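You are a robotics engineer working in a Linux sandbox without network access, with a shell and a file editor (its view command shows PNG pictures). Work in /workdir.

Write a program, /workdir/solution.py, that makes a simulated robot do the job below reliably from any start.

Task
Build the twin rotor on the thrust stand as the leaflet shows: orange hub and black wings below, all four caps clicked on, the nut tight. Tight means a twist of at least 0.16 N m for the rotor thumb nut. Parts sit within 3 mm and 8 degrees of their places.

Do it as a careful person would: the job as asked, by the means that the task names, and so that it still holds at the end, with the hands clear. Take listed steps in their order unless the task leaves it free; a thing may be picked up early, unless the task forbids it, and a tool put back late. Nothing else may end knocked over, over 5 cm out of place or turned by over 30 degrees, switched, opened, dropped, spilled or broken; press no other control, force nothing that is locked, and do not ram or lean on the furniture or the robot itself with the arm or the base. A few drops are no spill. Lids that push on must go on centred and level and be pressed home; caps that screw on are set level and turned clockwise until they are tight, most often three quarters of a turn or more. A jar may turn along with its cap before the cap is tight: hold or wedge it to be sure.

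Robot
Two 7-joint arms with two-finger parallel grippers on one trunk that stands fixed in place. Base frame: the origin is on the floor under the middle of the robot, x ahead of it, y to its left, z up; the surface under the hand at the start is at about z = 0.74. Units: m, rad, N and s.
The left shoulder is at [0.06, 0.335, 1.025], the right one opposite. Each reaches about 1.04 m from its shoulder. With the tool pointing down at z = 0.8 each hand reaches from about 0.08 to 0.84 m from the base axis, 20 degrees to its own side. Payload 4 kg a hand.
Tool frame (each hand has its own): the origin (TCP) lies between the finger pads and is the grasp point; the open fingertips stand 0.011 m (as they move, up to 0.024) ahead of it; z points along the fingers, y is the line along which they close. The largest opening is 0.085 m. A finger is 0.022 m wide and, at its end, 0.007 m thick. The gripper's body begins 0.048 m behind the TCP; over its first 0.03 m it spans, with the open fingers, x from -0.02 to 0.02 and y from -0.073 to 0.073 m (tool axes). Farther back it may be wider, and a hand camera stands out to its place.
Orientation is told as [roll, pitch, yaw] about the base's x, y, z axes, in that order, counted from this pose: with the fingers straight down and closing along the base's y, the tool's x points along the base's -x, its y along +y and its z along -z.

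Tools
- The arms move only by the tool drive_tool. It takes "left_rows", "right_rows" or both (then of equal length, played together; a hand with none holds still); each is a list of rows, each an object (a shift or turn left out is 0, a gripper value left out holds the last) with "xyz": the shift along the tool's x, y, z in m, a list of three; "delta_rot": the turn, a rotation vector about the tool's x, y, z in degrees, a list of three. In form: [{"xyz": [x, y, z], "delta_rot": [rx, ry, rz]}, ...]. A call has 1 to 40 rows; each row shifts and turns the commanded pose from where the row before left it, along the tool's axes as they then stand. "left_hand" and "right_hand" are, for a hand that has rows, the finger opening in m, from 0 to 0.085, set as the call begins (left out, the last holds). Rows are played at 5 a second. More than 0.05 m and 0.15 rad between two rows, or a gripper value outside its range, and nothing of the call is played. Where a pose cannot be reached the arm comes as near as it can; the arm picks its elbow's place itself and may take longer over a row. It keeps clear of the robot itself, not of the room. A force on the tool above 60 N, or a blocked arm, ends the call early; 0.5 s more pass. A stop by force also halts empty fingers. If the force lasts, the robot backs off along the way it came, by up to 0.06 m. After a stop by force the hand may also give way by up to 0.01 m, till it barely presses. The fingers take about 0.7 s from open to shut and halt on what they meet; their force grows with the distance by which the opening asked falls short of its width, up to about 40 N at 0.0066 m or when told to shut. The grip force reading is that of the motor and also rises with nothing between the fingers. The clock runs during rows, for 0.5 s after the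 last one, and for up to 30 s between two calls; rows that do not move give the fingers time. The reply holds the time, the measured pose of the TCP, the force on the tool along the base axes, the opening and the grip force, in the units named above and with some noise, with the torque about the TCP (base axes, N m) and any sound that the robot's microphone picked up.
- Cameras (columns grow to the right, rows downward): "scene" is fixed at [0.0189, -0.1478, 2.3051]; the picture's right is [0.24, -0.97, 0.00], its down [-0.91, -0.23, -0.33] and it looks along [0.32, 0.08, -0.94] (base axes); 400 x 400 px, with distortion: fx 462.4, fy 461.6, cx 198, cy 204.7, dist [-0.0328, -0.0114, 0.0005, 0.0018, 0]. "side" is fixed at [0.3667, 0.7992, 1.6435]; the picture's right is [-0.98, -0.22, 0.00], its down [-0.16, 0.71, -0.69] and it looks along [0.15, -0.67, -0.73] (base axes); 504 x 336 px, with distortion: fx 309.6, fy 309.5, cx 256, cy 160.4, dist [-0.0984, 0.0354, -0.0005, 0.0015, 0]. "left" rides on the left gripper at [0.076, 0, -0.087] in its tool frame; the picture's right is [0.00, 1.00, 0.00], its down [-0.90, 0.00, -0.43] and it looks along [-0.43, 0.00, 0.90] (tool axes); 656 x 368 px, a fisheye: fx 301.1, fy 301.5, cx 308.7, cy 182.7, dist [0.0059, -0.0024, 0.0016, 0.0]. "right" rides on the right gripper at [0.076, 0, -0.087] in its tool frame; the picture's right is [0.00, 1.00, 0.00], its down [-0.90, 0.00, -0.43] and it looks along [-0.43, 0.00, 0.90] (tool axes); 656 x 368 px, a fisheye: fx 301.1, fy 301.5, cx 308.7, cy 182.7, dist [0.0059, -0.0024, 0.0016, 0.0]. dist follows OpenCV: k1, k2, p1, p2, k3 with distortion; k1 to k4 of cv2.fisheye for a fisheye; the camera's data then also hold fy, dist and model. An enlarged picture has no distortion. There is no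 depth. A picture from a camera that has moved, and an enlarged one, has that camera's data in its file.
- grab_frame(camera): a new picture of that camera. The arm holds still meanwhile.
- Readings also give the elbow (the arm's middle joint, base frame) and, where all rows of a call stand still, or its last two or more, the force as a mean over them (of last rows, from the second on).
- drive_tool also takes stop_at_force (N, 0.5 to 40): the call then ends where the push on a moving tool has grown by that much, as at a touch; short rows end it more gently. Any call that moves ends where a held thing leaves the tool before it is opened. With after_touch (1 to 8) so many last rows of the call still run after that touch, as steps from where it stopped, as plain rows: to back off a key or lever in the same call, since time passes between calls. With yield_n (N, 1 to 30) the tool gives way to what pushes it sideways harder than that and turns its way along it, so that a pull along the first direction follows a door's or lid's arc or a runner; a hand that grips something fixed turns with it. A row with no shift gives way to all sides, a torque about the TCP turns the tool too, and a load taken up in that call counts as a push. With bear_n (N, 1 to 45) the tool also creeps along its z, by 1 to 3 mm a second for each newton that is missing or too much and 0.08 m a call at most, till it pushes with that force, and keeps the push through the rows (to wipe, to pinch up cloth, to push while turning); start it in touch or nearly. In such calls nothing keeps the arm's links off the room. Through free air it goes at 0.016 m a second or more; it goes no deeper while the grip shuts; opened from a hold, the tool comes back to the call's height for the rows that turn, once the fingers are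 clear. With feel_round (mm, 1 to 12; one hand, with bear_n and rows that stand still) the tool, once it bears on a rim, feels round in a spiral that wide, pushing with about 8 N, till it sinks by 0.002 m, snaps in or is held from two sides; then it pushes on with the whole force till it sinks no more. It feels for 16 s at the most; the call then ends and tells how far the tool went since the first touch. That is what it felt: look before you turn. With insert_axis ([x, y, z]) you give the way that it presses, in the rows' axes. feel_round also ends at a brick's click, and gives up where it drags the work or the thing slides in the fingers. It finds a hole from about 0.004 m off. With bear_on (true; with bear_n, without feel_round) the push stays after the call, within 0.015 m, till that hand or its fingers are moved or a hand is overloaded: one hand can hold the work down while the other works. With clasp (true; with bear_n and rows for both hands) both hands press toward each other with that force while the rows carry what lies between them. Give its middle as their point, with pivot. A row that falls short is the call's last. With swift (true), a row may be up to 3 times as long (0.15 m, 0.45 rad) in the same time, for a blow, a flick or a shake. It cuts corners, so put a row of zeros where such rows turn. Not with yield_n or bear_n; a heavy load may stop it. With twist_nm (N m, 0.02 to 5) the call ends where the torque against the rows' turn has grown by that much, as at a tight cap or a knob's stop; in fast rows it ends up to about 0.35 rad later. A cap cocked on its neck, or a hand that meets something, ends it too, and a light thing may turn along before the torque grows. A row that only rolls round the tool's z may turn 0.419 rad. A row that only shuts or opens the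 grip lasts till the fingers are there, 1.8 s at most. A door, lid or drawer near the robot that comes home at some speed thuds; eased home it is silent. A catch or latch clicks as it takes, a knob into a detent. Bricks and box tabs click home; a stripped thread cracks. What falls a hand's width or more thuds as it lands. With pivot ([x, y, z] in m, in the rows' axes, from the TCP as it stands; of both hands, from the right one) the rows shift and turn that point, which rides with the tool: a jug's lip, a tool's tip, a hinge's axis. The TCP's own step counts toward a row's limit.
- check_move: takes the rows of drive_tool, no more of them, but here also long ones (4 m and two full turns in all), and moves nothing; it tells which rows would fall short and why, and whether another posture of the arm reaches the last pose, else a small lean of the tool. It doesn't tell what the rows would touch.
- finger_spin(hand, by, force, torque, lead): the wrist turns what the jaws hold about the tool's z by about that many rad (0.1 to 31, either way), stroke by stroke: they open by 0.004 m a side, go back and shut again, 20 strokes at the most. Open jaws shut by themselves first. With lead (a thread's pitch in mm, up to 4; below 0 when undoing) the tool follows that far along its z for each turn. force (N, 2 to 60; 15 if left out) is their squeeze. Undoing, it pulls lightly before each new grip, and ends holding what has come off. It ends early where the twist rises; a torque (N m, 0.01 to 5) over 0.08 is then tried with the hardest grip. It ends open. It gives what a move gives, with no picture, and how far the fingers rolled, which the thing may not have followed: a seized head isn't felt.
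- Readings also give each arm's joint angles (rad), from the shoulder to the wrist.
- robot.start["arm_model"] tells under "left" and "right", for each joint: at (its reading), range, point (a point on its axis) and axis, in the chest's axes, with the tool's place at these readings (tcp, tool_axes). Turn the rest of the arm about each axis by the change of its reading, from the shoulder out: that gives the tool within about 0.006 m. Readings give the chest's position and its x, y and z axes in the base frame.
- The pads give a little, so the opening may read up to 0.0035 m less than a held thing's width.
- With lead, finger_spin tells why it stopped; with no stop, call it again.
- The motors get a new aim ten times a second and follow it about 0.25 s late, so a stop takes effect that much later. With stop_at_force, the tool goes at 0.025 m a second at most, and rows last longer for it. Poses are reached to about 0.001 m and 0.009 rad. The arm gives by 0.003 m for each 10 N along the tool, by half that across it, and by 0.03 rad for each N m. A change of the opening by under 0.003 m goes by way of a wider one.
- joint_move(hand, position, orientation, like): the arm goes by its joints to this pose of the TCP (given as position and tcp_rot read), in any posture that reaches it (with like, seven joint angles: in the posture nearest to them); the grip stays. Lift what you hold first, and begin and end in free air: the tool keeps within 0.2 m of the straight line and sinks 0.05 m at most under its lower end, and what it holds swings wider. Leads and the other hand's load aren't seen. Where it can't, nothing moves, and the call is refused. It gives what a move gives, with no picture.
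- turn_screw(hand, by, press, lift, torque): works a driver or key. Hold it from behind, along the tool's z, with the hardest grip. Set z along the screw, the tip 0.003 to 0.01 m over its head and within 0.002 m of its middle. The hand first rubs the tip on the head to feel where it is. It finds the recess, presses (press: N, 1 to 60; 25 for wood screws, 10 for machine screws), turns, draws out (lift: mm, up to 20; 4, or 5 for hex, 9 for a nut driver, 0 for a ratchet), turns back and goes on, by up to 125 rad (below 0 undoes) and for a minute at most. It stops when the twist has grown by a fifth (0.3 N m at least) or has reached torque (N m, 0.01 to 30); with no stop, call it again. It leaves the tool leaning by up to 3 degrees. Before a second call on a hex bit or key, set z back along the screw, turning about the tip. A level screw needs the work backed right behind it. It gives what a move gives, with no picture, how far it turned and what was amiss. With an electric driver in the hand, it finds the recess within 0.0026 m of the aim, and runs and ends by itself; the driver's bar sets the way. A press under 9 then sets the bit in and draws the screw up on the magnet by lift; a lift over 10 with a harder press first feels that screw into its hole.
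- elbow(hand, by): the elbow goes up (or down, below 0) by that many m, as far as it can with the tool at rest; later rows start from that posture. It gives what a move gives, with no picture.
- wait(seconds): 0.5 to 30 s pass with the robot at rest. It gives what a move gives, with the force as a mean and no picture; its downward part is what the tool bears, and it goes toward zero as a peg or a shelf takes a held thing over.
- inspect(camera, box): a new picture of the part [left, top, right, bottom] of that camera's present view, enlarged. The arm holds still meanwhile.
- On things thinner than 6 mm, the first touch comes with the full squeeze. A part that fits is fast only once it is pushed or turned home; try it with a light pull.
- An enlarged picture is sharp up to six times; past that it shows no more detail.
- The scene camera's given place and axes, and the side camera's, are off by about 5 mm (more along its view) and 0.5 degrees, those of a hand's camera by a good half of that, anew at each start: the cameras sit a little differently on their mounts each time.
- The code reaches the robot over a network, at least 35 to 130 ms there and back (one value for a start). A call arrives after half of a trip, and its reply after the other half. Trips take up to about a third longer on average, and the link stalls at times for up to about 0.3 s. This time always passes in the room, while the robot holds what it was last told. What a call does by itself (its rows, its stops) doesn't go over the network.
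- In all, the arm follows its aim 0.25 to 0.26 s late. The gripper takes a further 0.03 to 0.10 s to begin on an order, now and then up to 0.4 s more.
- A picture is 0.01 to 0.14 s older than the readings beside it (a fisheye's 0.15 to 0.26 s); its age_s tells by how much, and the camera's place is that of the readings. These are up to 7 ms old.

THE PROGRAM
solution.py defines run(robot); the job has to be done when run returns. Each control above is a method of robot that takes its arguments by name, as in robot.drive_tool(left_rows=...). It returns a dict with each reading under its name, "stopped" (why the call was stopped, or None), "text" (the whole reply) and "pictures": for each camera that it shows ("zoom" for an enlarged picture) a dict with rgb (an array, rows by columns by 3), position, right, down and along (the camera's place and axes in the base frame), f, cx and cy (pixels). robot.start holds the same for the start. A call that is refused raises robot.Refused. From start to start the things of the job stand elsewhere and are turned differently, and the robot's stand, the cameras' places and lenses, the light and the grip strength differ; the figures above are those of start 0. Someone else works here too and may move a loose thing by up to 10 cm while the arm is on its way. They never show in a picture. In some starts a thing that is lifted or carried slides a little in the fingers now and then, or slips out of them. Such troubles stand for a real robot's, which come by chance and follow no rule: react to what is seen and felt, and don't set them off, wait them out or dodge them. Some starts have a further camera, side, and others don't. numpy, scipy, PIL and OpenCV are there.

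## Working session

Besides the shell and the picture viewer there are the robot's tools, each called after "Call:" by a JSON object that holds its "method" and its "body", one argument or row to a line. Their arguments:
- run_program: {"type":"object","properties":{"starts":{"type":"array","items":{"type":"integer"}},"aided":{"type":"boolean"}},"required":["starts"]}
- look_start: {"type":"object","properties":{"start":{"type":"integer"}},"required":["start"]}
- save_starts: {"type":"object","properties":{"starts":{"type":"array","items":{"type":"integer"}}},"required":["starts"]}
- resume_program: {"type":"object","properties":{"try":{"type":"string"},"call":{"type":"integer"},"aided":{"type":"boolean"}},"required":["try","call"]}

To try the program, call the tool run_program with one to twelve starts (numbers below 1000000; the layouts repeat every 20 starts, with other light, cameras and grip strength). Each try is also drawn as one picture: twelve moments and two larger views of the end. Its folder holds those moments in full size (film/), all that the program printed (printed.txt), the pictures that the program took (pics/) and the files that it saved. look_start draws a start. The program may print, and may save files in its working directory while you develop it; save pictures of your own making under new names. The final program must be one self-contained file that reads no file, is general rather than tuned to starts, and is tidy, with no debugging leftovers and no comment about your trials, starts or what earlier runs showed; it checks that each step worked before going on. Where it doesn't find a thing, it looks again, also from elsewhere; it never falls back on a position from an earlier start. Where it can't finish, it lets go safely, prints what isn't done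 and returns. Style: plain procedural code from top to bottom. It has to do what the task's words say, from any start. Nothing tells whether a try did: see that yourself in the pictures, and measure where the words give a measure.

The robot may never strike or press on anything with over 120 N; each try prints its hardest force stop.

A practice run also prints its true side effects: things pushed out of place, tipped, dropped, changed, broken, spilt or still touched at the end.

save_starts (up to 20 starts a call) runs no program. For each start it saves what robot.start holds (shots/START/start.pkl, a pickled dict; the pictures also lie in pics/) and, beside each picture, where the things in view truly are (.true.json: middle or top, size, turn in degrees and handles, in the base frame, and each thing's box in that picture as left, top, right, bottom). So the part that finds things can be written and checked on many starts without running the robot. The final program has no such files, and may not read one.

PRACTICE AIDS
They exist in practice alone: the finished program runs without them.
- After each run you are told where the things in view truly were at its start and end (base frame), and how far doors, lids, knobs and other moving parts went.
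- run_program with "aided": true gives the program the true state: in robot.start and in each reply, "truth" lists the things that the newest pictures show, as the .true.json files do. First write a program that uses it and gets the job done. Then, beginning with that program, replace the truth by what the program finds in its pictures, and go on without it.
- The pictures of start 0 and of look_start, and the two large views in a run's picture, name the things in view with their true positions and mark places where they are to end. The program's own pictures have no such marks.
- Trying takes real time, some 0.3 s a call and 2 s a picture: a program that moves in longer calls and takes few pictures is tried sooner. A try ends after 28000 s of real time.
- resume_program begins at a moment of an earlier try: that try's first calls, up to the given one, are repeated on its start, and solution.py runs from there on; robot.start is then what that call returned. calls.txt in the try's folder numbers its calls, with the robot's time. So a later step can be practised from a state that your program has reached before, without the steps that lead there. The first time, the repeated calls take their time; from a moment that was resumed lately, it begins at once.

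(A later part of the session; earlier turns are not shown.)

View /workdir/mont.png

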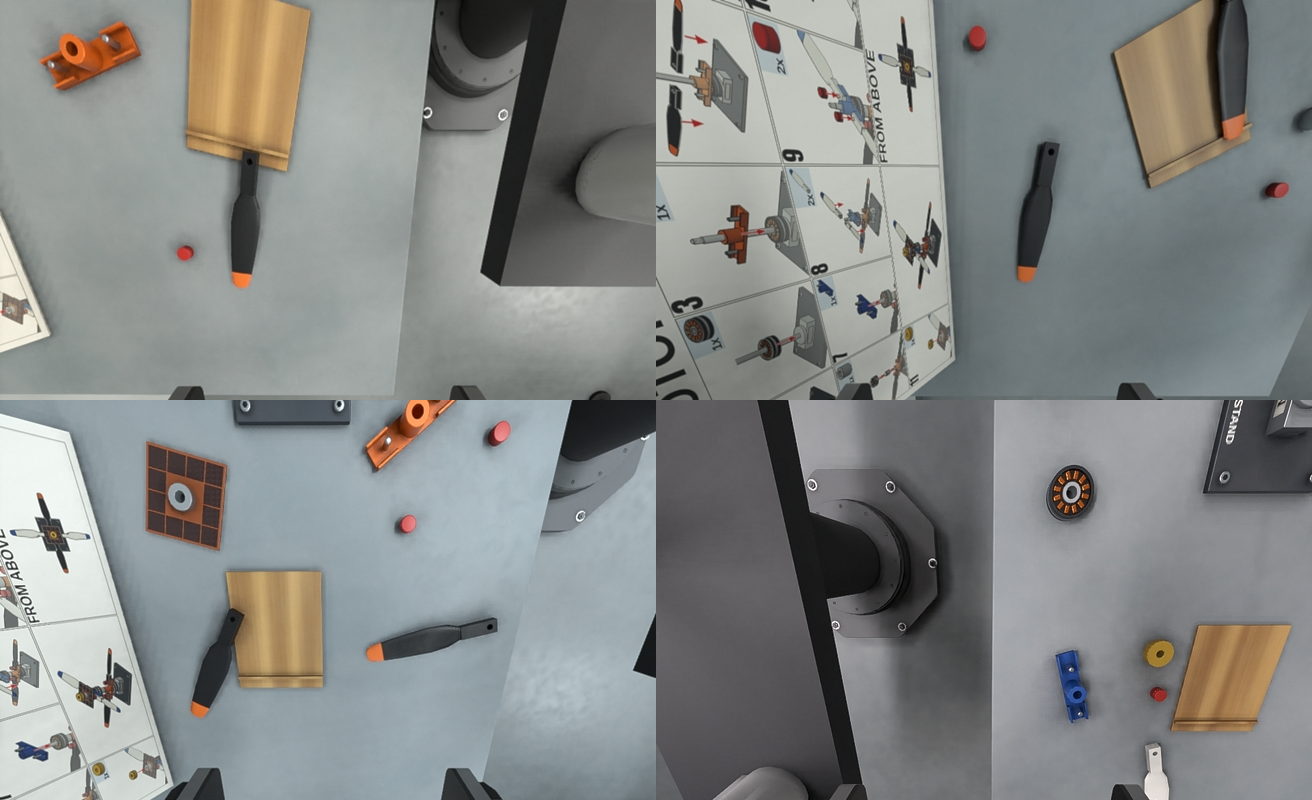

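```bash
cd /workdir && ls && wc -l src/* && cat src/a_head.py src/b_shapes.py
```

```text
__pycache__
ba.py
ba2.py
base.py
calR0.npy
cov.py
det.py
dev.py
devutil.py
dims.py
geo.py
hooks.py
k.py
kin.py
lf.py
m.py
mk.sh
mont.png
mont.py
mont2.png
pics
runs
shots
solution.py
src
st.py
start0
t1.py
tr.py
w.py
w2.py
   90 src/a_head.py
  143 src/b_shapes.py
   83 src/c_arms.py
  134 src/d_fit.py
  177 src/e_find.py
  177 src/f_reach.py
   81 src/g_calibrate.py
  885 total
"""Builds the twin rotor on the thrust stand, in the order of the leaflet.

The hand cameras survey the table and are calibrated on the stand's four screws. Each part is
then located by fitting its edges, gripped, measured again in the fingers, lowered onto the
shaft or its pin under force control, and checked in a picture before the next one is taken.

A pose is [x, y, z, roll, pitch, yaw]; a frame is a 4 x 4 matrix. A part's own frame has its
origin at the bottom of its bore. Units are m, rad and N.
"""
import cv2
import numpy as np
from scipy import ndimage
from scipy.optimize import least_squares
from scipy.spatial.transform import Rotation

MM = 0.001
DEG = np.pi / 180
HANDS = ("left", "right")
SIDE = {"left": 1, "right": -1}
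TABLE = 0.74

world = {}
arms = {hand: {} for hand in HANDS}


# ---------------------------------------------------------------- frames

def wrap(angle, period=2 * np.pi):
    return (angle + period / 2) % period - period / 2


def unit(vectors):
    return vectors / (np.linalg.norm(vectors, axis=-1, keepdims=True) + 1e-12)


def frame(x=0.0, y=0.0, z=0.0, roll=0.0, pitch=0.0, yaw=0.0):
    """The frame of a pose; arrays give a stack of frames."""
    values = np.stack(np.broadcast_arrays(x, y, z, roll, pitch, yaw), -1).astype(float)
    result = np.zeros(values.shape[:-1] + (4, 4))
    turns = Rotation.from_euler("xyz", values[..., 3:].reshape(-1, 3)).as_matrix()
    result[..., :3, :3] = turns.reshape(values.shape[:-1] + (3, 3))
    result[..., :3, 3] = values[..., :3]
    result[..., 3, 3] = 1
    return result


def inverse(place):
    return np.linalg.inv(place)


def carried(place, points):
    """Points given in a frame, expressed in that frame's parent."""
    return points @ np.swapaxes(place[..., :3, :3], -1, -2) + place[..., None, :3, 3]


def heading(place):
    return np.arctan2(place[..., 1, 0], place[..., 0, 0])


def lean(place):
    return np.arccos(np.clip(place[..., 2, 2], -1, 1))


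def gap(first, second):
    """Horizontal distance between the origins of two frames."""
    return np.linalg.norm(first[..., :2, 3] - second[..., :2, 3], axis=-1)


FINGERS_DOWN = np.diag([-1.0, 1.0, -1.0, 1.0])


def tool_frame(pose):
    return frame(*np.moveaxis(np.asarray(pose, float), -1, 0)) @ FINGERS_DOWN


def tool_pose(place, yaw_near=0.0):
    """The pose of a tool frame, with the yaw wound to lie nearest to yaw_near."""
    turns = (place @ FINGERS_DOWN)[..., :3, :3]
    angles = Rotation.from_matrix(turns.reshape(-1, 3, 3)).as_euler("xyz")
    angles = angles.reshape(turns.shape[:-1])
    angles[..., 2] = yaw_near + wrap(angles[..., 2] - yaw_near)
    return np.concatenate([place[..., :3, 3], angles], -1)


def shifted(pose, dx=0.0, dy=0.0, dz=0.0):
    result = np.array(pose, float)
    result[..., 0] += dx
    result[..., 1] += dy
    result[..., 2] += dz
    return result


# ---------------------------------------------------------------- shapes (given in mm)

def post(radius, bottom, top, x=0.0, y=0.0):
    return "post", np.array([x, y, radius, bottom, top]) * MM


def block(x0, x1, y0, y1, z0, z1):
    return "block", np.sort([[x0, y0, z0], [x1, y1, z1]], axis=0) * MM


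def ring(radius, z, x=0.0, y=0.0):
    """Points and tangents along a level circle."""
    angles = np.linspace(0, 2 * np.pi, int(16 + 2.5 * radius), endpoint=False)
    cos, sin = np.cos(angles), np.sin(angles)
    points = np.c_[x + radius * cos, y + radius * sin, np.full(len(angles), z)] * MM
    return points, np.c_[-sin, cos, np.zeros(len(angles))]


def line(*corners):
    """Points and tangents along straight pieces from corner to corner."""
    corners = np.array(corners, float)
    points, tangents = [], []
    for start, end in zip(corners, corners[1:]):
        count = max(1, int(np.linalg.norm(end - start) / 2.2))
        points.append(start + np.outer((np.arange(count) + 0.5) / count, end - start))
        tangents.append(np.tile(unit(end - start), (count, 1)))
    return np.vstack(points) * MM, np.vstack(tangents)


def block_edges(solid):
    (x0, y0, z0), (x1, y1, z1) = solid[1] / MM
    corners = [(x0, y0), (x1, y0), (x1, y1), (x0, y1)]
    rims = [line(*[(x, y, z) for x, y in corners + corners[:1]]) for z in (z0, z1)]
    return rims + [line((x, y, z0), (x, y, z1)) for x, y in corners]


def shape(solids, marks=(), plain=(), bulk=()):
    """Solids show their edges and hide others, marks are further edges, plain solids only hide.

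    Bulk is further room that the thing takes up.
    """
    edges = list(marks)
    for solid in solids:
        if solid[0] == "block":
            edges += block_edges(solid)
        else:
            x, y, radius, bottom, top = solid[1] / MM
            edges += [ring(radius, bottom, x, y), ring(radius, top, x, y)]
    return {"solids": [*solids, *plain], "bulk": [*solids, *plain, *bulk],
            "posts": [size for kind, size in solids if kind == "post"],
            "points": np.vstack([edge[0] for edge in edges]),
            "tangents": np.vstack([edge[1] for edge in edges])}


PIN_RADIUS, PIN_TOP, HUB_FLOOR, ROOT_HEIGHT = 30 * MM, 28 * MM, 6 * MM, 10 * MM
BLADE = [(35.5, 8.2, 5.0, 0.0), (50, 14.5, 5.0, 3.0), (72, 16.5, 5.0, 2.0),
         (111, 14.0, 5.0, 1.5), (130, 11.8, 5.0, 1.0), (146, 9.3, 5.0, 1.0), (150, 5.0, 5.0, 0.5)]


def wing_shape(twist):
    """BLADE lists distance from the bore, half width, height and the rise of the leading edge."""
    left = [(x, half, z + twist * rise) for x, half, z, rise in BLADE]
    right = [(x, -half, z - twist * rise) for x, half, z, rise in BLADE]
    top = ROOT_HEIGHT / MM
    return shape([block(-9, 35, -8, 8, 0, top)],
                 [ring(3.5, top), line(*left, *right[::-1]), line(left[4], right[4])],
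                 bulk=[block(35, 42, -10, 10, 1, 9), block(42, 150, -16, 16, 1, 9)])


def hub_shape():
    walls = [block(22 * a, 46 * a, 8.7 * b, 11.3 * b, 6, 14) for a in (-1, 1) for b in (-1, 1)]
    pins = [post(3, 6, 27, x) for x in (-30, 30)]
    return shape([post(11, 6, 33.7), block(-46, 46, -11.3, 11.3, 0, 6)] + walls + pins,
                 [ring(5.5, 34)])


def panel_shape():
    cells = [line((-38, -38, 3), (38, -38, 3), (38, 38, 3), (-38, 38, 3), (-38, -38, 3))]
    return shape([post(12, 3, 15.7), block(-40, 40, -40, 40, 0, 3)], [ring(5.5, 16)] + cells)


SHAPES = {
    "motor": shape([post(22, 0.3, 19.7)], [ring(5.5, 20), ring(9, 20), ring(19, 20)]),
    "spacer": shape([post(11, 0.3, 19.7)], [ring(5.7, 20)]),
    "cap": shape([post(8, 0.3, 13.7)]),
    "nut": shape([post(15.7, 0, 16)], [ring(4.5, 16)]),
    "panel": panel_shape(),
    "orange hub": hub_shape(),
    "blue hub": hub_shape(),
    "black wing": wing_shape(-1),
    "white wing": wing_shape(1),
}

SCREWS = np.array([[x, y, 15.5] for x in (-44, 44) for y in (-64, 64)]) * MM
FLANGE, SHOULDER, SHAFT_TIP = 40 * MM, 184 * MM, 198.5 * MM
SHAPES["stand"] = shape(
    [block(-55, 55, -75, 75, 0, 12), block(-14, 14, -32, 32, 12, 34), post(20, 34, 40)],
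    [ring(radius, 15.5, x, y) for x, y, _ in SCREWS / MM for radius in (2.2, 4.7)],
    [post(5, 40, SHAFT_TIP / MM)])


def tip_reach(opening):
    """How far the fingertips stand ahead of the tool's origin."""
    return np.sqrt(0.05715 ** 2 - (opening / 2 - 0.0051) ** 2) - 0.0325


def finger_solids(opening):
    tip, half = tip_reach(opening) / MM, opening / 2 / MM
    solids = []
    for side in (-1, 1):
        solids += [block(-11, 11, side * half, side * (half + 7), tip - 38, tip),
                   block(-11, 11, side * (half + 7), side * (half + 14), tip - 44, tip - 6),
                   block(-15, 15, side * half, side * (half + 32), tip - 58, tip - 39),
                   block(-20, 20, side * min(half, 9), side * 68, -85, tip - 56)]
    return solids


HAND_SOLIDS = [block(-20, 20, -42, 42, -100, -48), post(38, -350, -98),
               block(-55, -30, -17, 17, -123, -82), block(62, 99, -15, 15, -118, -82),
               block(35, 65, -8, 8, -128, -100), block(30, 80, -48, 48, -176, -134)]


def hidden(solids, points, eye, swell):
    """Which points are out of the eye's sight behind the solids, grown all round by swell."""
    rays = eye - points
    rays[np.abs(rays) < 1e-9] = 1e-9
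    result = np.zeros(len(points), bool)
    for kind, size in solids:
        if kind == "block":
            cuts = np.stack([size[0] - swell - points, size[1] + swell - points]) / rays
            enter, leave = cuts.min(0).max(1), cuts.max(0).min(1)
        else:
            offset, flat = points[:, :2] - size[:2], rays[:, :2]
            a, b = (flat ** 2).sum(1), (offset * flat).sum(1)
            root = np.sqrt(np.maximum(
                b * b - a * ((offset ** 2).sum(1) - (size[2] + swell) ** 2), 0))
            cuts = (np.array([[size[3] - swell], [size[4] + swell]]) - points[:, 2]) / rays[:, 2]
            enter = np.maximum((-b - root) / a, cuts.min(0))
            leave = np.minimum((-b + root) / a, cuts.max(0))
        result |= np.maximum(enter, 0) < np.minimum(leave, 1)
    return result
```

```bash
cd /workdir && cat src/c_arms.py src/d_fit.py src/e_find.py
```

```text
# ---------------------------------------------------------------- moving and looking

MOUNT = frame(0.0764, 0, -0.087, 0, -25.49 * DEG, 0) @ frame(yaw=90 * DEG)
PARK = {hand: np.array([0.42, 0.55 * SIDE[hand], 1.08, 0, 0, 2.6 * SIDE[hand]]) for hand in HANDS}


def note(reply):
    """Keeps the readings of a reply."""
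    for hand, arm in arms.items():
        pose = np.r_[reply[hand + "_position"], reply[hand + "_tcp_rot"]]
        pose[5] = arm["pose"][5] + wrap(pose[5] - arm["pose"][5])
        arm.update(pose=pose, tool=tool_frame(pose), width=reply[hand + "_width"],
                   joints=np.array(reply[hand + "_joint angles"]),
                   force=np.array(reply[hand + "_ft_force"]),
                   torque=np.array(reply[hand + "_torque"]))
    return reply


def between(poses, step=0.047, turn=0.14):
    """Poses in small steps along straight pieces, from the first of the given ones to the last."""
    result = [poses[0]]
    for start, end in zip(poses, poses[1:]):
        change = end - start
        count = int(max(np.linalg.norm(change[:3]) / step, np.linalg.norm(change[3:]) / turn)) + 1
        result += [start + change * (k + 1) / count for k in range(count)]
    return np.array(result)


def rows_along(poses):
    tools = tool_frame(poses)
    return [{"xyz": move[:3, 3].tolist(),
             "delta_rot": Rotation.from_matrix(move[:3, :3]).as_rotvec(degrees=True).tolist()}
            for move in inverse(tools[:-1]) @ tools[1:]]


def drive(robot, hand, goals, rest=0, opening=None, step=0.047, **options):
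    """Moves the tool through the goals and then holds it still for some rows."""
    poses = between([arms[hand]["pose"], *goals], step)
    poses = np.vstack([poses, np.tile(poses[-1], (rest, 1))])
    if opening is not None:
        options[hand + "_hand"] = float(np.clip(opening, 0, 0.085))
    for first in range(0, max(1, len(poses) - 1), 40):
        part = poses[first:first + 41] if len(poses) > 1 else np.tile(poses, (2, 1))
        reply = robot.drive_tool(**{hand + "_rows": rows_along(part)}, **options)
        arms[hand]["pose"][5] = (part[0, 5] + part[-1, 5]) / 2
        if note(reply)["stopped"]:
            break
    return reply


def snap(robot, hand, point, radius):
    """An enlarged picture of a ball about a point, from where the hand is."""
    lens = arms[hand]["lens"]
    rows, columns = lens["rgb"].shape[:2]
    local = carried(inverse(arms[hand]["tool"] @ MOUNT), np.array([point]))[0]
    distance = np.linalg.norm(local)
    spot = (lens["cx"], lens["cy"]) + lens["f"] * np.arccos(local[2] / distance) * unit(local[:2])
    half = np.clip(lens["f"] * np.arctan(radius / distance), 30, 210) * np.ones(2)
    half[1] = min(half[1], rows / 2 - 1)
    spot = np.clip(spot, half, (columns, rows) - half)
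    box = [int(value) for value in (*(spot - half), *(spot + half))]
    zoom = robot.inspect(camera=hand, box=box)["pictures"]["zoom"]
    picture = {"hand": hand, "image": zoom["rgb"], "f": zoom["f"],
               "centre": np.array([zoom["cx"], zoom["cy"]]),
               "axes": np.array([zoom["right"], zoom["down"], zoom["along"]]).T,
               "reading": arms[hand]["tool"], "width": arms[hand]["width"],
               "tones": np.sqrt(zoom["rgb"].astype(np.float32) / 255)}
    return placed_picture(picture, arms[hand]["calibration"])


def placed_picture(picture, calibration):
    """A picture with the frames of its camera and its tool.

    The calibration holds the camera's offset on its mount (six values) and the turn of the
    axes that come with the pictures (three values).
    """
    tool = picture["reading"].copy()
    turned = Rotation.from_rotvec(calibration[6:]).as_matrix() @ picture["axes"]
    tool[:3, :3] = turned @ MOUNT[:3, :3].T
    return dict(picture, tool=tool, frame=tool @ MOUNT @ frame(*calibration[:6]),
                screens=[(finger_solids(picture["width"]) + HAND_SOLIDS[:1], tool)])


# ---------------------------------------------------------------- fitting a shape's edges

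def pixels(picture, points):
    """Where points of the base frame appear in a picture."""
    local = (points - picture["frame"][:3, 3]) @ picture["frame"][:3, :3]
    return picture["centre"] + picture["f"] * local[..., :2] / np.maximum(local[..., 2:], 1e-3)


def in_picture(picture, spots, border=3):
    rows, columns = picture["image"].shape[:2]
    return ((spots > border) & (spots < np.array([columns, rows]) - 1 - border)).all(-1)


def sample(image, spots):
    spots = spots.astype(np.float32)
    return cv2.remap(image, spots[..., 0], spots[..., 1], cv2.INTER_LINEAR,
                     borderMode=cv2.BORDER_REPLICATE)


def pixel_size(picture, place):
    depth = (place[:3, 3] - picture["frame"][:3, 3]) @ picture["frame"][:3, 2]
    return max(depth, 0.05) / picture["f"]


def visible_edges(model, place, picture, screens):
    """The edge points that a picture can show (in the part's frame), and their image normals."""
    eye = picture["frame"][None, :3, 3]
    local_eye = carried(inverse(place), eye)[0]
    edges = [(model["points"], model["tangents"])]
    for x, y, radius, bottom, top in model["posts"]:
        away = local_eye[:2] - (x, y)
        spread = np.arccos(min(1.0, radius / np.linalg.norm(away)))
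        for angle in np.arctan2(away[1], away[0]) + np.array([-spread, spread]):
            flank = np.array([x + radius * np.cos(angle), y + radius * np.sin(angle)]) / MM
            edges.append(line((*flank, bottom / MM), (*flank, top / MM)))
    points, tangents = (np.vstack(column) for column in zip(*edges))
    sight = unit(local_eye - points)
    keep = np.linalg.norm(np.cross(sight, tangents), axis=1) > 0.3
    keep &= ~hidden(model["solids"], points, local_eye, -0.1 * MM)
    placed = carried(place, points)
    for solids, where in list(screens) + picture["screens"]:
        back = inverse(where)
        keep &= ~hidden(solids, carried(back, placed), carried(back, eye)[0], 0.3 * MM)
    spots = pixels(picture, placed)
    keep &= in_picture(picture, spots)
    along = unit(pixels(picture, carried(place, points + 1e-4 * tangents)) - spots)
    return points[keep], np.c_[-along[:, 1], along[:, 0]][keep]


def nearest_edges(picture, spots, normals, span):
    """Offset along each normal to the strongest edge within span pixels, and its strength."""
    offsets = np.arange(-int(span) - 3, int(span) + 4)
    along = np.c_[normals[:, 1], -normals[:, 0]]
    across = spots[:, None] + offsets[:, None] * normals[:, None]
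    profile = sum(sample(picture["tones"], across + k * along[:, None]) for k in (-1.5, 0, 1.5)) / 3
    slope = np.linalg.norm(ndimage.gaussian_filter1d(profile, 0.9, axis=1, order=1), axis=2)
    peaks = (slope[:, 1:-1] >= slope[:, :-2]) & (slope[:, 1:-1] > slope[:, 2:])
    worth = peaks * slope[:, 1:-1] * np.exp(-(offsets[1:-1] / span) ** 2)
    best, rows = worth.argmax(1) + 1, np.arange(len(spots))
    before, peak, after = (slope[rows, best + k] for k in (-1, 0, 1))
    fine = np.clip(0.5 * (before - after) / np.minimum(before - 2 * peak + after, -1e-6), -1, 1)
    return offsets[best] + fine, peak * peaks[rows, best - 1]


def fit(model, place, pictures, sigma, screens=(), prior=None, pivot=None,
        spans=(2.5, 1.5, 1.0, 0.6, 0.6)):
    """Moves a shape onto the edges in the pictures; returns its frame and the share of edges seen.

    sigma is how far (mm, degrees) it may be from prior, along the axes of the frame pivot;
    spans are the search widths in mm, one for each round.
    """
    prior = place if prior is None else prior
    pivot = prior if pivot is None else pivot
    sigma = np.array(sigma, float) * np.repeat([MM, DEG], 3) + 1e-7
    base = inverse(pivot) @ prior
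    start = inverse(pivot) @ place @ inverse(base)
    change = np.r_[start[:3, 3], Rotation.from_matrix(start[:3, :3]).as_euler("xyz")]
    nudges = np.vstack([np.zeros(6), 1e-5 * np.eye(6)])
    share = 0.0
    for span in spans:
        places = pivot @ frame(*(change + nudges).T) @ base
        slopes, misses, strengths, sizes = [], [], [], []
        for picture in pictures:
            points, normals = visible_edges(model, places[0], picture, screens)
            if len(points):
                size = pixel_size(picture, places[0])
                spots = pixels(picture, carried(places, points))
                miss, strength = nearest_edges(picture, spots[0], normals,
                                               max(2.0, span * MM / size))
                slopes.append(((spots[1:] - spots[0]) * normals).sum(2).T * size / 1e-5)
                misses.append(miss * size)
                strengths.append(strength)
                sizes.append(np.full(len(points), size))
        if sum(map(len, misses)) < 12:
            return place, 0.0
        slope, miss, strength, size = map(np.concatenate, (slopes, misses, strengths, sizes))
        noise = np.maximum(0.25 * span * MM, 0.6 * size)
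        step = np.zeros(6)
        for _ in range(5):
            left = miss - slope @ step
            weight = strength / (strength + 0.02) / (1 + (left / noise) ** 2) / (4 * noise) ** 2
            step = np.linalg.solve(slope.T * weight @ slope + np.diag(sigma ** -2),
                                   slope.T @ (weight * miss) - change / sigma ** 2)
        change = change + step
        share = np.mean((np.abs(left) < np.maximum(0.45 * MM, 1.2 * size)) & (strength > 0.008))
    return pivot @ frame(*change) @ base, share


def best_places(model, places, pictures, step, screens=(), count=1):
    """Those of many frames, about step apart, whose edges match the pictures best."""
    middle = places[len(places) // 2]
    total = np.zeros(len(places))
    for picture in pictures:
        points, normals = visible_edges(model, middle, picture, screens)
        if len(points) < 12:
            continue
        every = len(points) // 120 + 1
        points, normals = points[::every], normals[::every].astype(np.float32)
        blur = max(0.8, 0.45 * step / pixel_size(picture, middle))
        smooth = cv2.GaussianBlur(picture["tones"], (0, 0), blur)
        spots = pixels(picture, carried(places, points))
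        ahead, behind = (sample(smooth, spots + k * blur * normals) for k in (1, -1))
        contrast = np.linalg.norm(ahead - behind, axis=2) * in_picture(picture, spots)
        total += (contrast / (contrast + 0.06)).mean(1)
    return places[np.argsort(-total)[:count]]


def grid(*ranges):
    """Frames on a grid; each of the six ranges is 0 or (reach, step), in mm or degrees."""
    axes = [np.arange(-(span[0] // span[1]), span[0] // span[1] + 1) * span[1] * scale
            if span else np.zeros(1) for span, scale in zip(ranges, np.repeat([MM, DEG], 3))]
    return frame(*(values.ravel() for values in np.meshgrid(*axes, indexing="ij")))


# ---------------------------------------------------------------- finding things by their colours

def dots(xs, ys, z):
    return np.array([[x, y, z] for x in xs for y in ys]) * MM


def hoop(radius, z):
    return ring(radius, z)[0][::int(2 + radius / 4)]


def hub_looks(colour):
    return [(colour, dots([41], [0], 6)), (colour, hoop(8.3, 34)),
            (colour, dots([-43, -38, -18, 18, 38, 43], [-6, 0, 6], 8)),
            ("not " + colour, dots([-52, 52], [-5, 5], 3)),
            ("not " + colour, dots([-40, -30, 30, 40], [-20, 20], 6))]


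def wing_looks(colour, tip):
    return [(tip, dots([140], [0], 5)), (tip, dots([134, 140, 146], [-4, 4], 5)),
            (colour, dots([55, 75, 95, 115, 124], [-8, 0, 8], 6)),
            (colour, dots([8, 16, 24, 32], [-3, 3], 9)),
            ("not " + tip, dots([135, 145, 156], [-17, 17], 3))]


# What each thing looks like from above: patches of points with their colour.
LOOKS = {
    "stand": [("black", dots([38], [0], 12)), ("black", dots([-50, 50], [-45, -20, 20, 45], 12)),
              ("black", dots([-25, 0, 25], [-69, 69], 12)), ("metal", dots([-7, 7], [-25, 25], 34)),
              ("not black", dots([-64, 64], [-60, -20, 20, 60], 3)),
              ("not black", dots([-40, 0, 40], [-84, 84], 3))],
    "panel": [("shade", dots([0], [0], 16)), ("metal", hoop(8.7, 16)),
              ("brown", dots([-32, -16, 0, 16, 32], [-32, 32], 3)),
              ("brown", dots([-32, 32], [-16, 0, 16], 3)), ("brown", hoop(20, 3))],
    "orange hub": hub_looks("orange"),
    "blue hub": hub_looks("blue"),
    "motor": [("shade", dots([0], [0], 20)), ("coil", hoop(14, 20)), ("not coil", hoop(29, 8)),
              ("shade", hoop(21, 17)), ("not coil", dots([-3, 3], [-3, 3], 20))],
    "black wing": wing_looks("black", "orange"),
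    "white wing": wing_looks("white", "blue"),
    "nut": [("yellow", dots([10], [0], 16)), ("yellow", hoop(12, 16)), ("not yellow", hoop(24, 8))],
    "cap": [("red", dots([0], [0], 14)), ("red", hoop(4.5, 14)), ("not red", hoop(15, 7))],
    "spacer": [("shade", dots([0], [0], 20)), ("shade", hoop(2.5, 20)), ("metal", hoop(8.3, 20)),
               ("not coil", hoop(15, 18)), ("not black", hoop(24, 8)), ("not white", hoop(17, 10))],
}
# The turn after which a thing looks the same again; 0 for round things.
PERIOD = {"stand": np.pi, "panel": np.pi / 2, "orange hub": np.pi, "blue hub": np.pi,
          "black wing": 2 * np.pi, "white wing": 2 * np.pi,
          "motor": 0, "nut": 0, "cap": 0, "spacer": 0}


def table_grey(pictures):
    colours = np.vstack([picture["image"][:340:4, ::4].reshape(-1, 3) for picture in pictures])
    plain = (colours.max(1) < 1.35 * colours.min(1)) & (colours.min(1) > 60)
    return np.percentile(colours[plain], 60, axis=0).astype(np.float32)


def colour_maps(picture):
    """For each colour, how well each pixel has it (0 to 1), in the light of the table's grey."""
    if "colours" not in picture:
        balanced = picture["image"] / arms[picture["hand"]]["grey"]
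        hue, sat, value = cv2.split(cv2.cvtColor(balanced, cv2.COLOR_RGB2HSV))

        def ramp(values, zero, one):
            return np.clip((values - zero) / (one - zero), 0, 1)

        def tint(middle, width):
            return ramp(np.abs(wrap(hue - middle, 360)), width + 3, width)

        vivid, pale = ramp(sat, 0.25, 0.4), ramp(sat, 0.3, 0.15)
        picture["colours"] = {
            "red": tint(0, 7) * vivid * ramp(value, 0.4, 0.7), "yellow": tint(42, 5) * vivid,
            "orange": tint(18, 5) * vivid, "blue": tint(222, 12) * vivid,
            "brown": tint(13, 11) * ramp(sat, 0.08, 0.2),
            "coil": cv2.dilate(tint(23, 12) * ramp(sat, 0.15, 0.3), np.ones((3, 3))),
            "black": ramp(value, 0.85, 0.6) * pale, "white": ramp(value, 1.1, 1.35) * pale,
            "shade": ramp(value, 1.0, 0.65), "metal": ramp(value, 0.45, 0.75) * pale}
    return picture["colours"]


def colour_at(picture, colour, points):
    spots = pixels(picture, points)
    columns, rows = np.moveaxis(np.clip(spots + 0.5, 0, len(picture["image"]) - 1).astype(int), -1, 0)
    values = colour_maps(picture)[colour.removeprefix("not ")][rows, columns]
    return (1 - values if colour.startswith("not ") else values) * in_picture(picture, spots)


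def colour_score(kind, picture, places):
    score = 1.0
    for colour, points in LOOKS[kind][1:]:
        score = score * colour_at(picture, colour, carried(places, points)).mean(-1)
    return score


def in_sight(picture, points, screens):
    seen = in_picture(picture, pixels(picture, points))
    for solids, where in list(screens) + picture["screens"]:
        back = inverse(where)
        eye = carried(back, picture["frame"][None, :3, 3])[0]
        seen[seen] = ~hidden(solids, carried(back, points[seen]), eye, 0)
    return seen


def colour_guesses(kind, picture, area, screens):
    """Scores and frames where the colours of a picture suggest the thing, within an area."""
    step = (5 if kind == "stand" else 2) * MM
    colour, (anchor,) = LOOKS[kind][0]
    xs, ys = np.meshgrid(np.arange(*area[0], step), np.arange(*area[1], step))
    seeds = np.c_[xs.ravel(), ys.ravel(), np.full(xs.size, TABLE + anchor[2])]
    seeds = seeds[colour_at(picture, colour, seeds) > 0.5]
    seeds = seeds[in_sight(picture, seeds, screens)]
    if kind == "panel":
        seeds = seeds[colour_at(picture, "brown", seeds[:, None] + hoop(25, -13)).mean(1) > 0.5]
    if not len(seeds):
        return []
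    best, yaws = np.zeros(len(seeds)), np.zeros(len(seeds))
    places = np.tile(np.eye(4), (len(seeds), 1, 1))
    for yaw in np.arange(0, PERIOD[kind], 5 * DEG) if PERIOD[kind] else [0.0]:
        places[:] = frame(yaw=yaw)
        places[:, :3, 3] = seeds - places[0, :3, :3] @ anchor
        score = colour_score(kind, picture, places)
        yaws[score > best] = yaw
        best = np.maximum(best, score)
    guesses = []
    while best.max() > 0.12 and len(guesses) < 8:
        index = best.argmax()
        guesses.append((best[index], frame(*seeds[index], yaw=yaws[index]) @ frame(*-anchor)))
        best[np.linalg.norm(seeds - seeds[index], axis=1) < 0.015] = 0
    return guesses


def looseness(kind):
    """How far (mm, degrees) a thing on the table may be from a first guess at it."""
    if "wing" in kind:
        return [5, 5, 5, 8, 5, 5]
    return [5, 5, 0.5, 0, 0, 5 if PERIOD[kind] else 0]


def middle(kind, place):
    return place @ frame(0.07 if "wing" in kind else 0.0)


def overlap(kind, place, things):
    """Whether the middle of a thing would lie in or on one of some others."""
    point = carried(middle(kind, place), np.array([[0, 0, 0.006]]))
    for thing in things:
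        local = carried(inverse(thing["place"]), point)
        if distance_to(SHAPES[thing["kind"]]["bulk"], local)[0] < 0.005:
            return True
    return False


def find(kind, pictures, area, count, screens=()):
    """Up to count things of a kind that the pictures show on the table, the surest first."""
    guesses = [guess for picture in pictures
               for guess in colour_guesses(kind, picture, area, screens)]
    found, tried = [], []
    for _, guess in sorted(guesses, key=lambda guess: -guess[0])[:12 + 6 * count]:
        sure = [thing for thing in found if thing["score"] > 0.55]
        if len(sure) == count:
            break
        if overlap(kind, guess, sure) or any(gap(guess, other) < 0.006 for other in tried):
            continue
        probes = carried(guess, np.vstack([points for _, points in LOOKS[kind]]))
        views = [picture for picture in pictures if in_sight(picture, probes, screens).mean() > 0.8]
        place, share = fit(SHAPES[kind], guess, views, looseness(kind), screens,
                           spans=(5, 4, 3, 2, 1.5, 1))
        tried += [guess, place]
        if share:
            colours = np.mean([colour_score(kind, picture, place) ** 0.5 for picture in views])
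            found.append({"kind": kind, "place": place, "score": share * colours})
    things = []
    for thing in sorted(found, key=lambda thing: -thing["score"]):
        if thing["score"] > 0.15 and not overlap(kind, thing["place"], things):
            things.append(thing)
    return things[:count]
```

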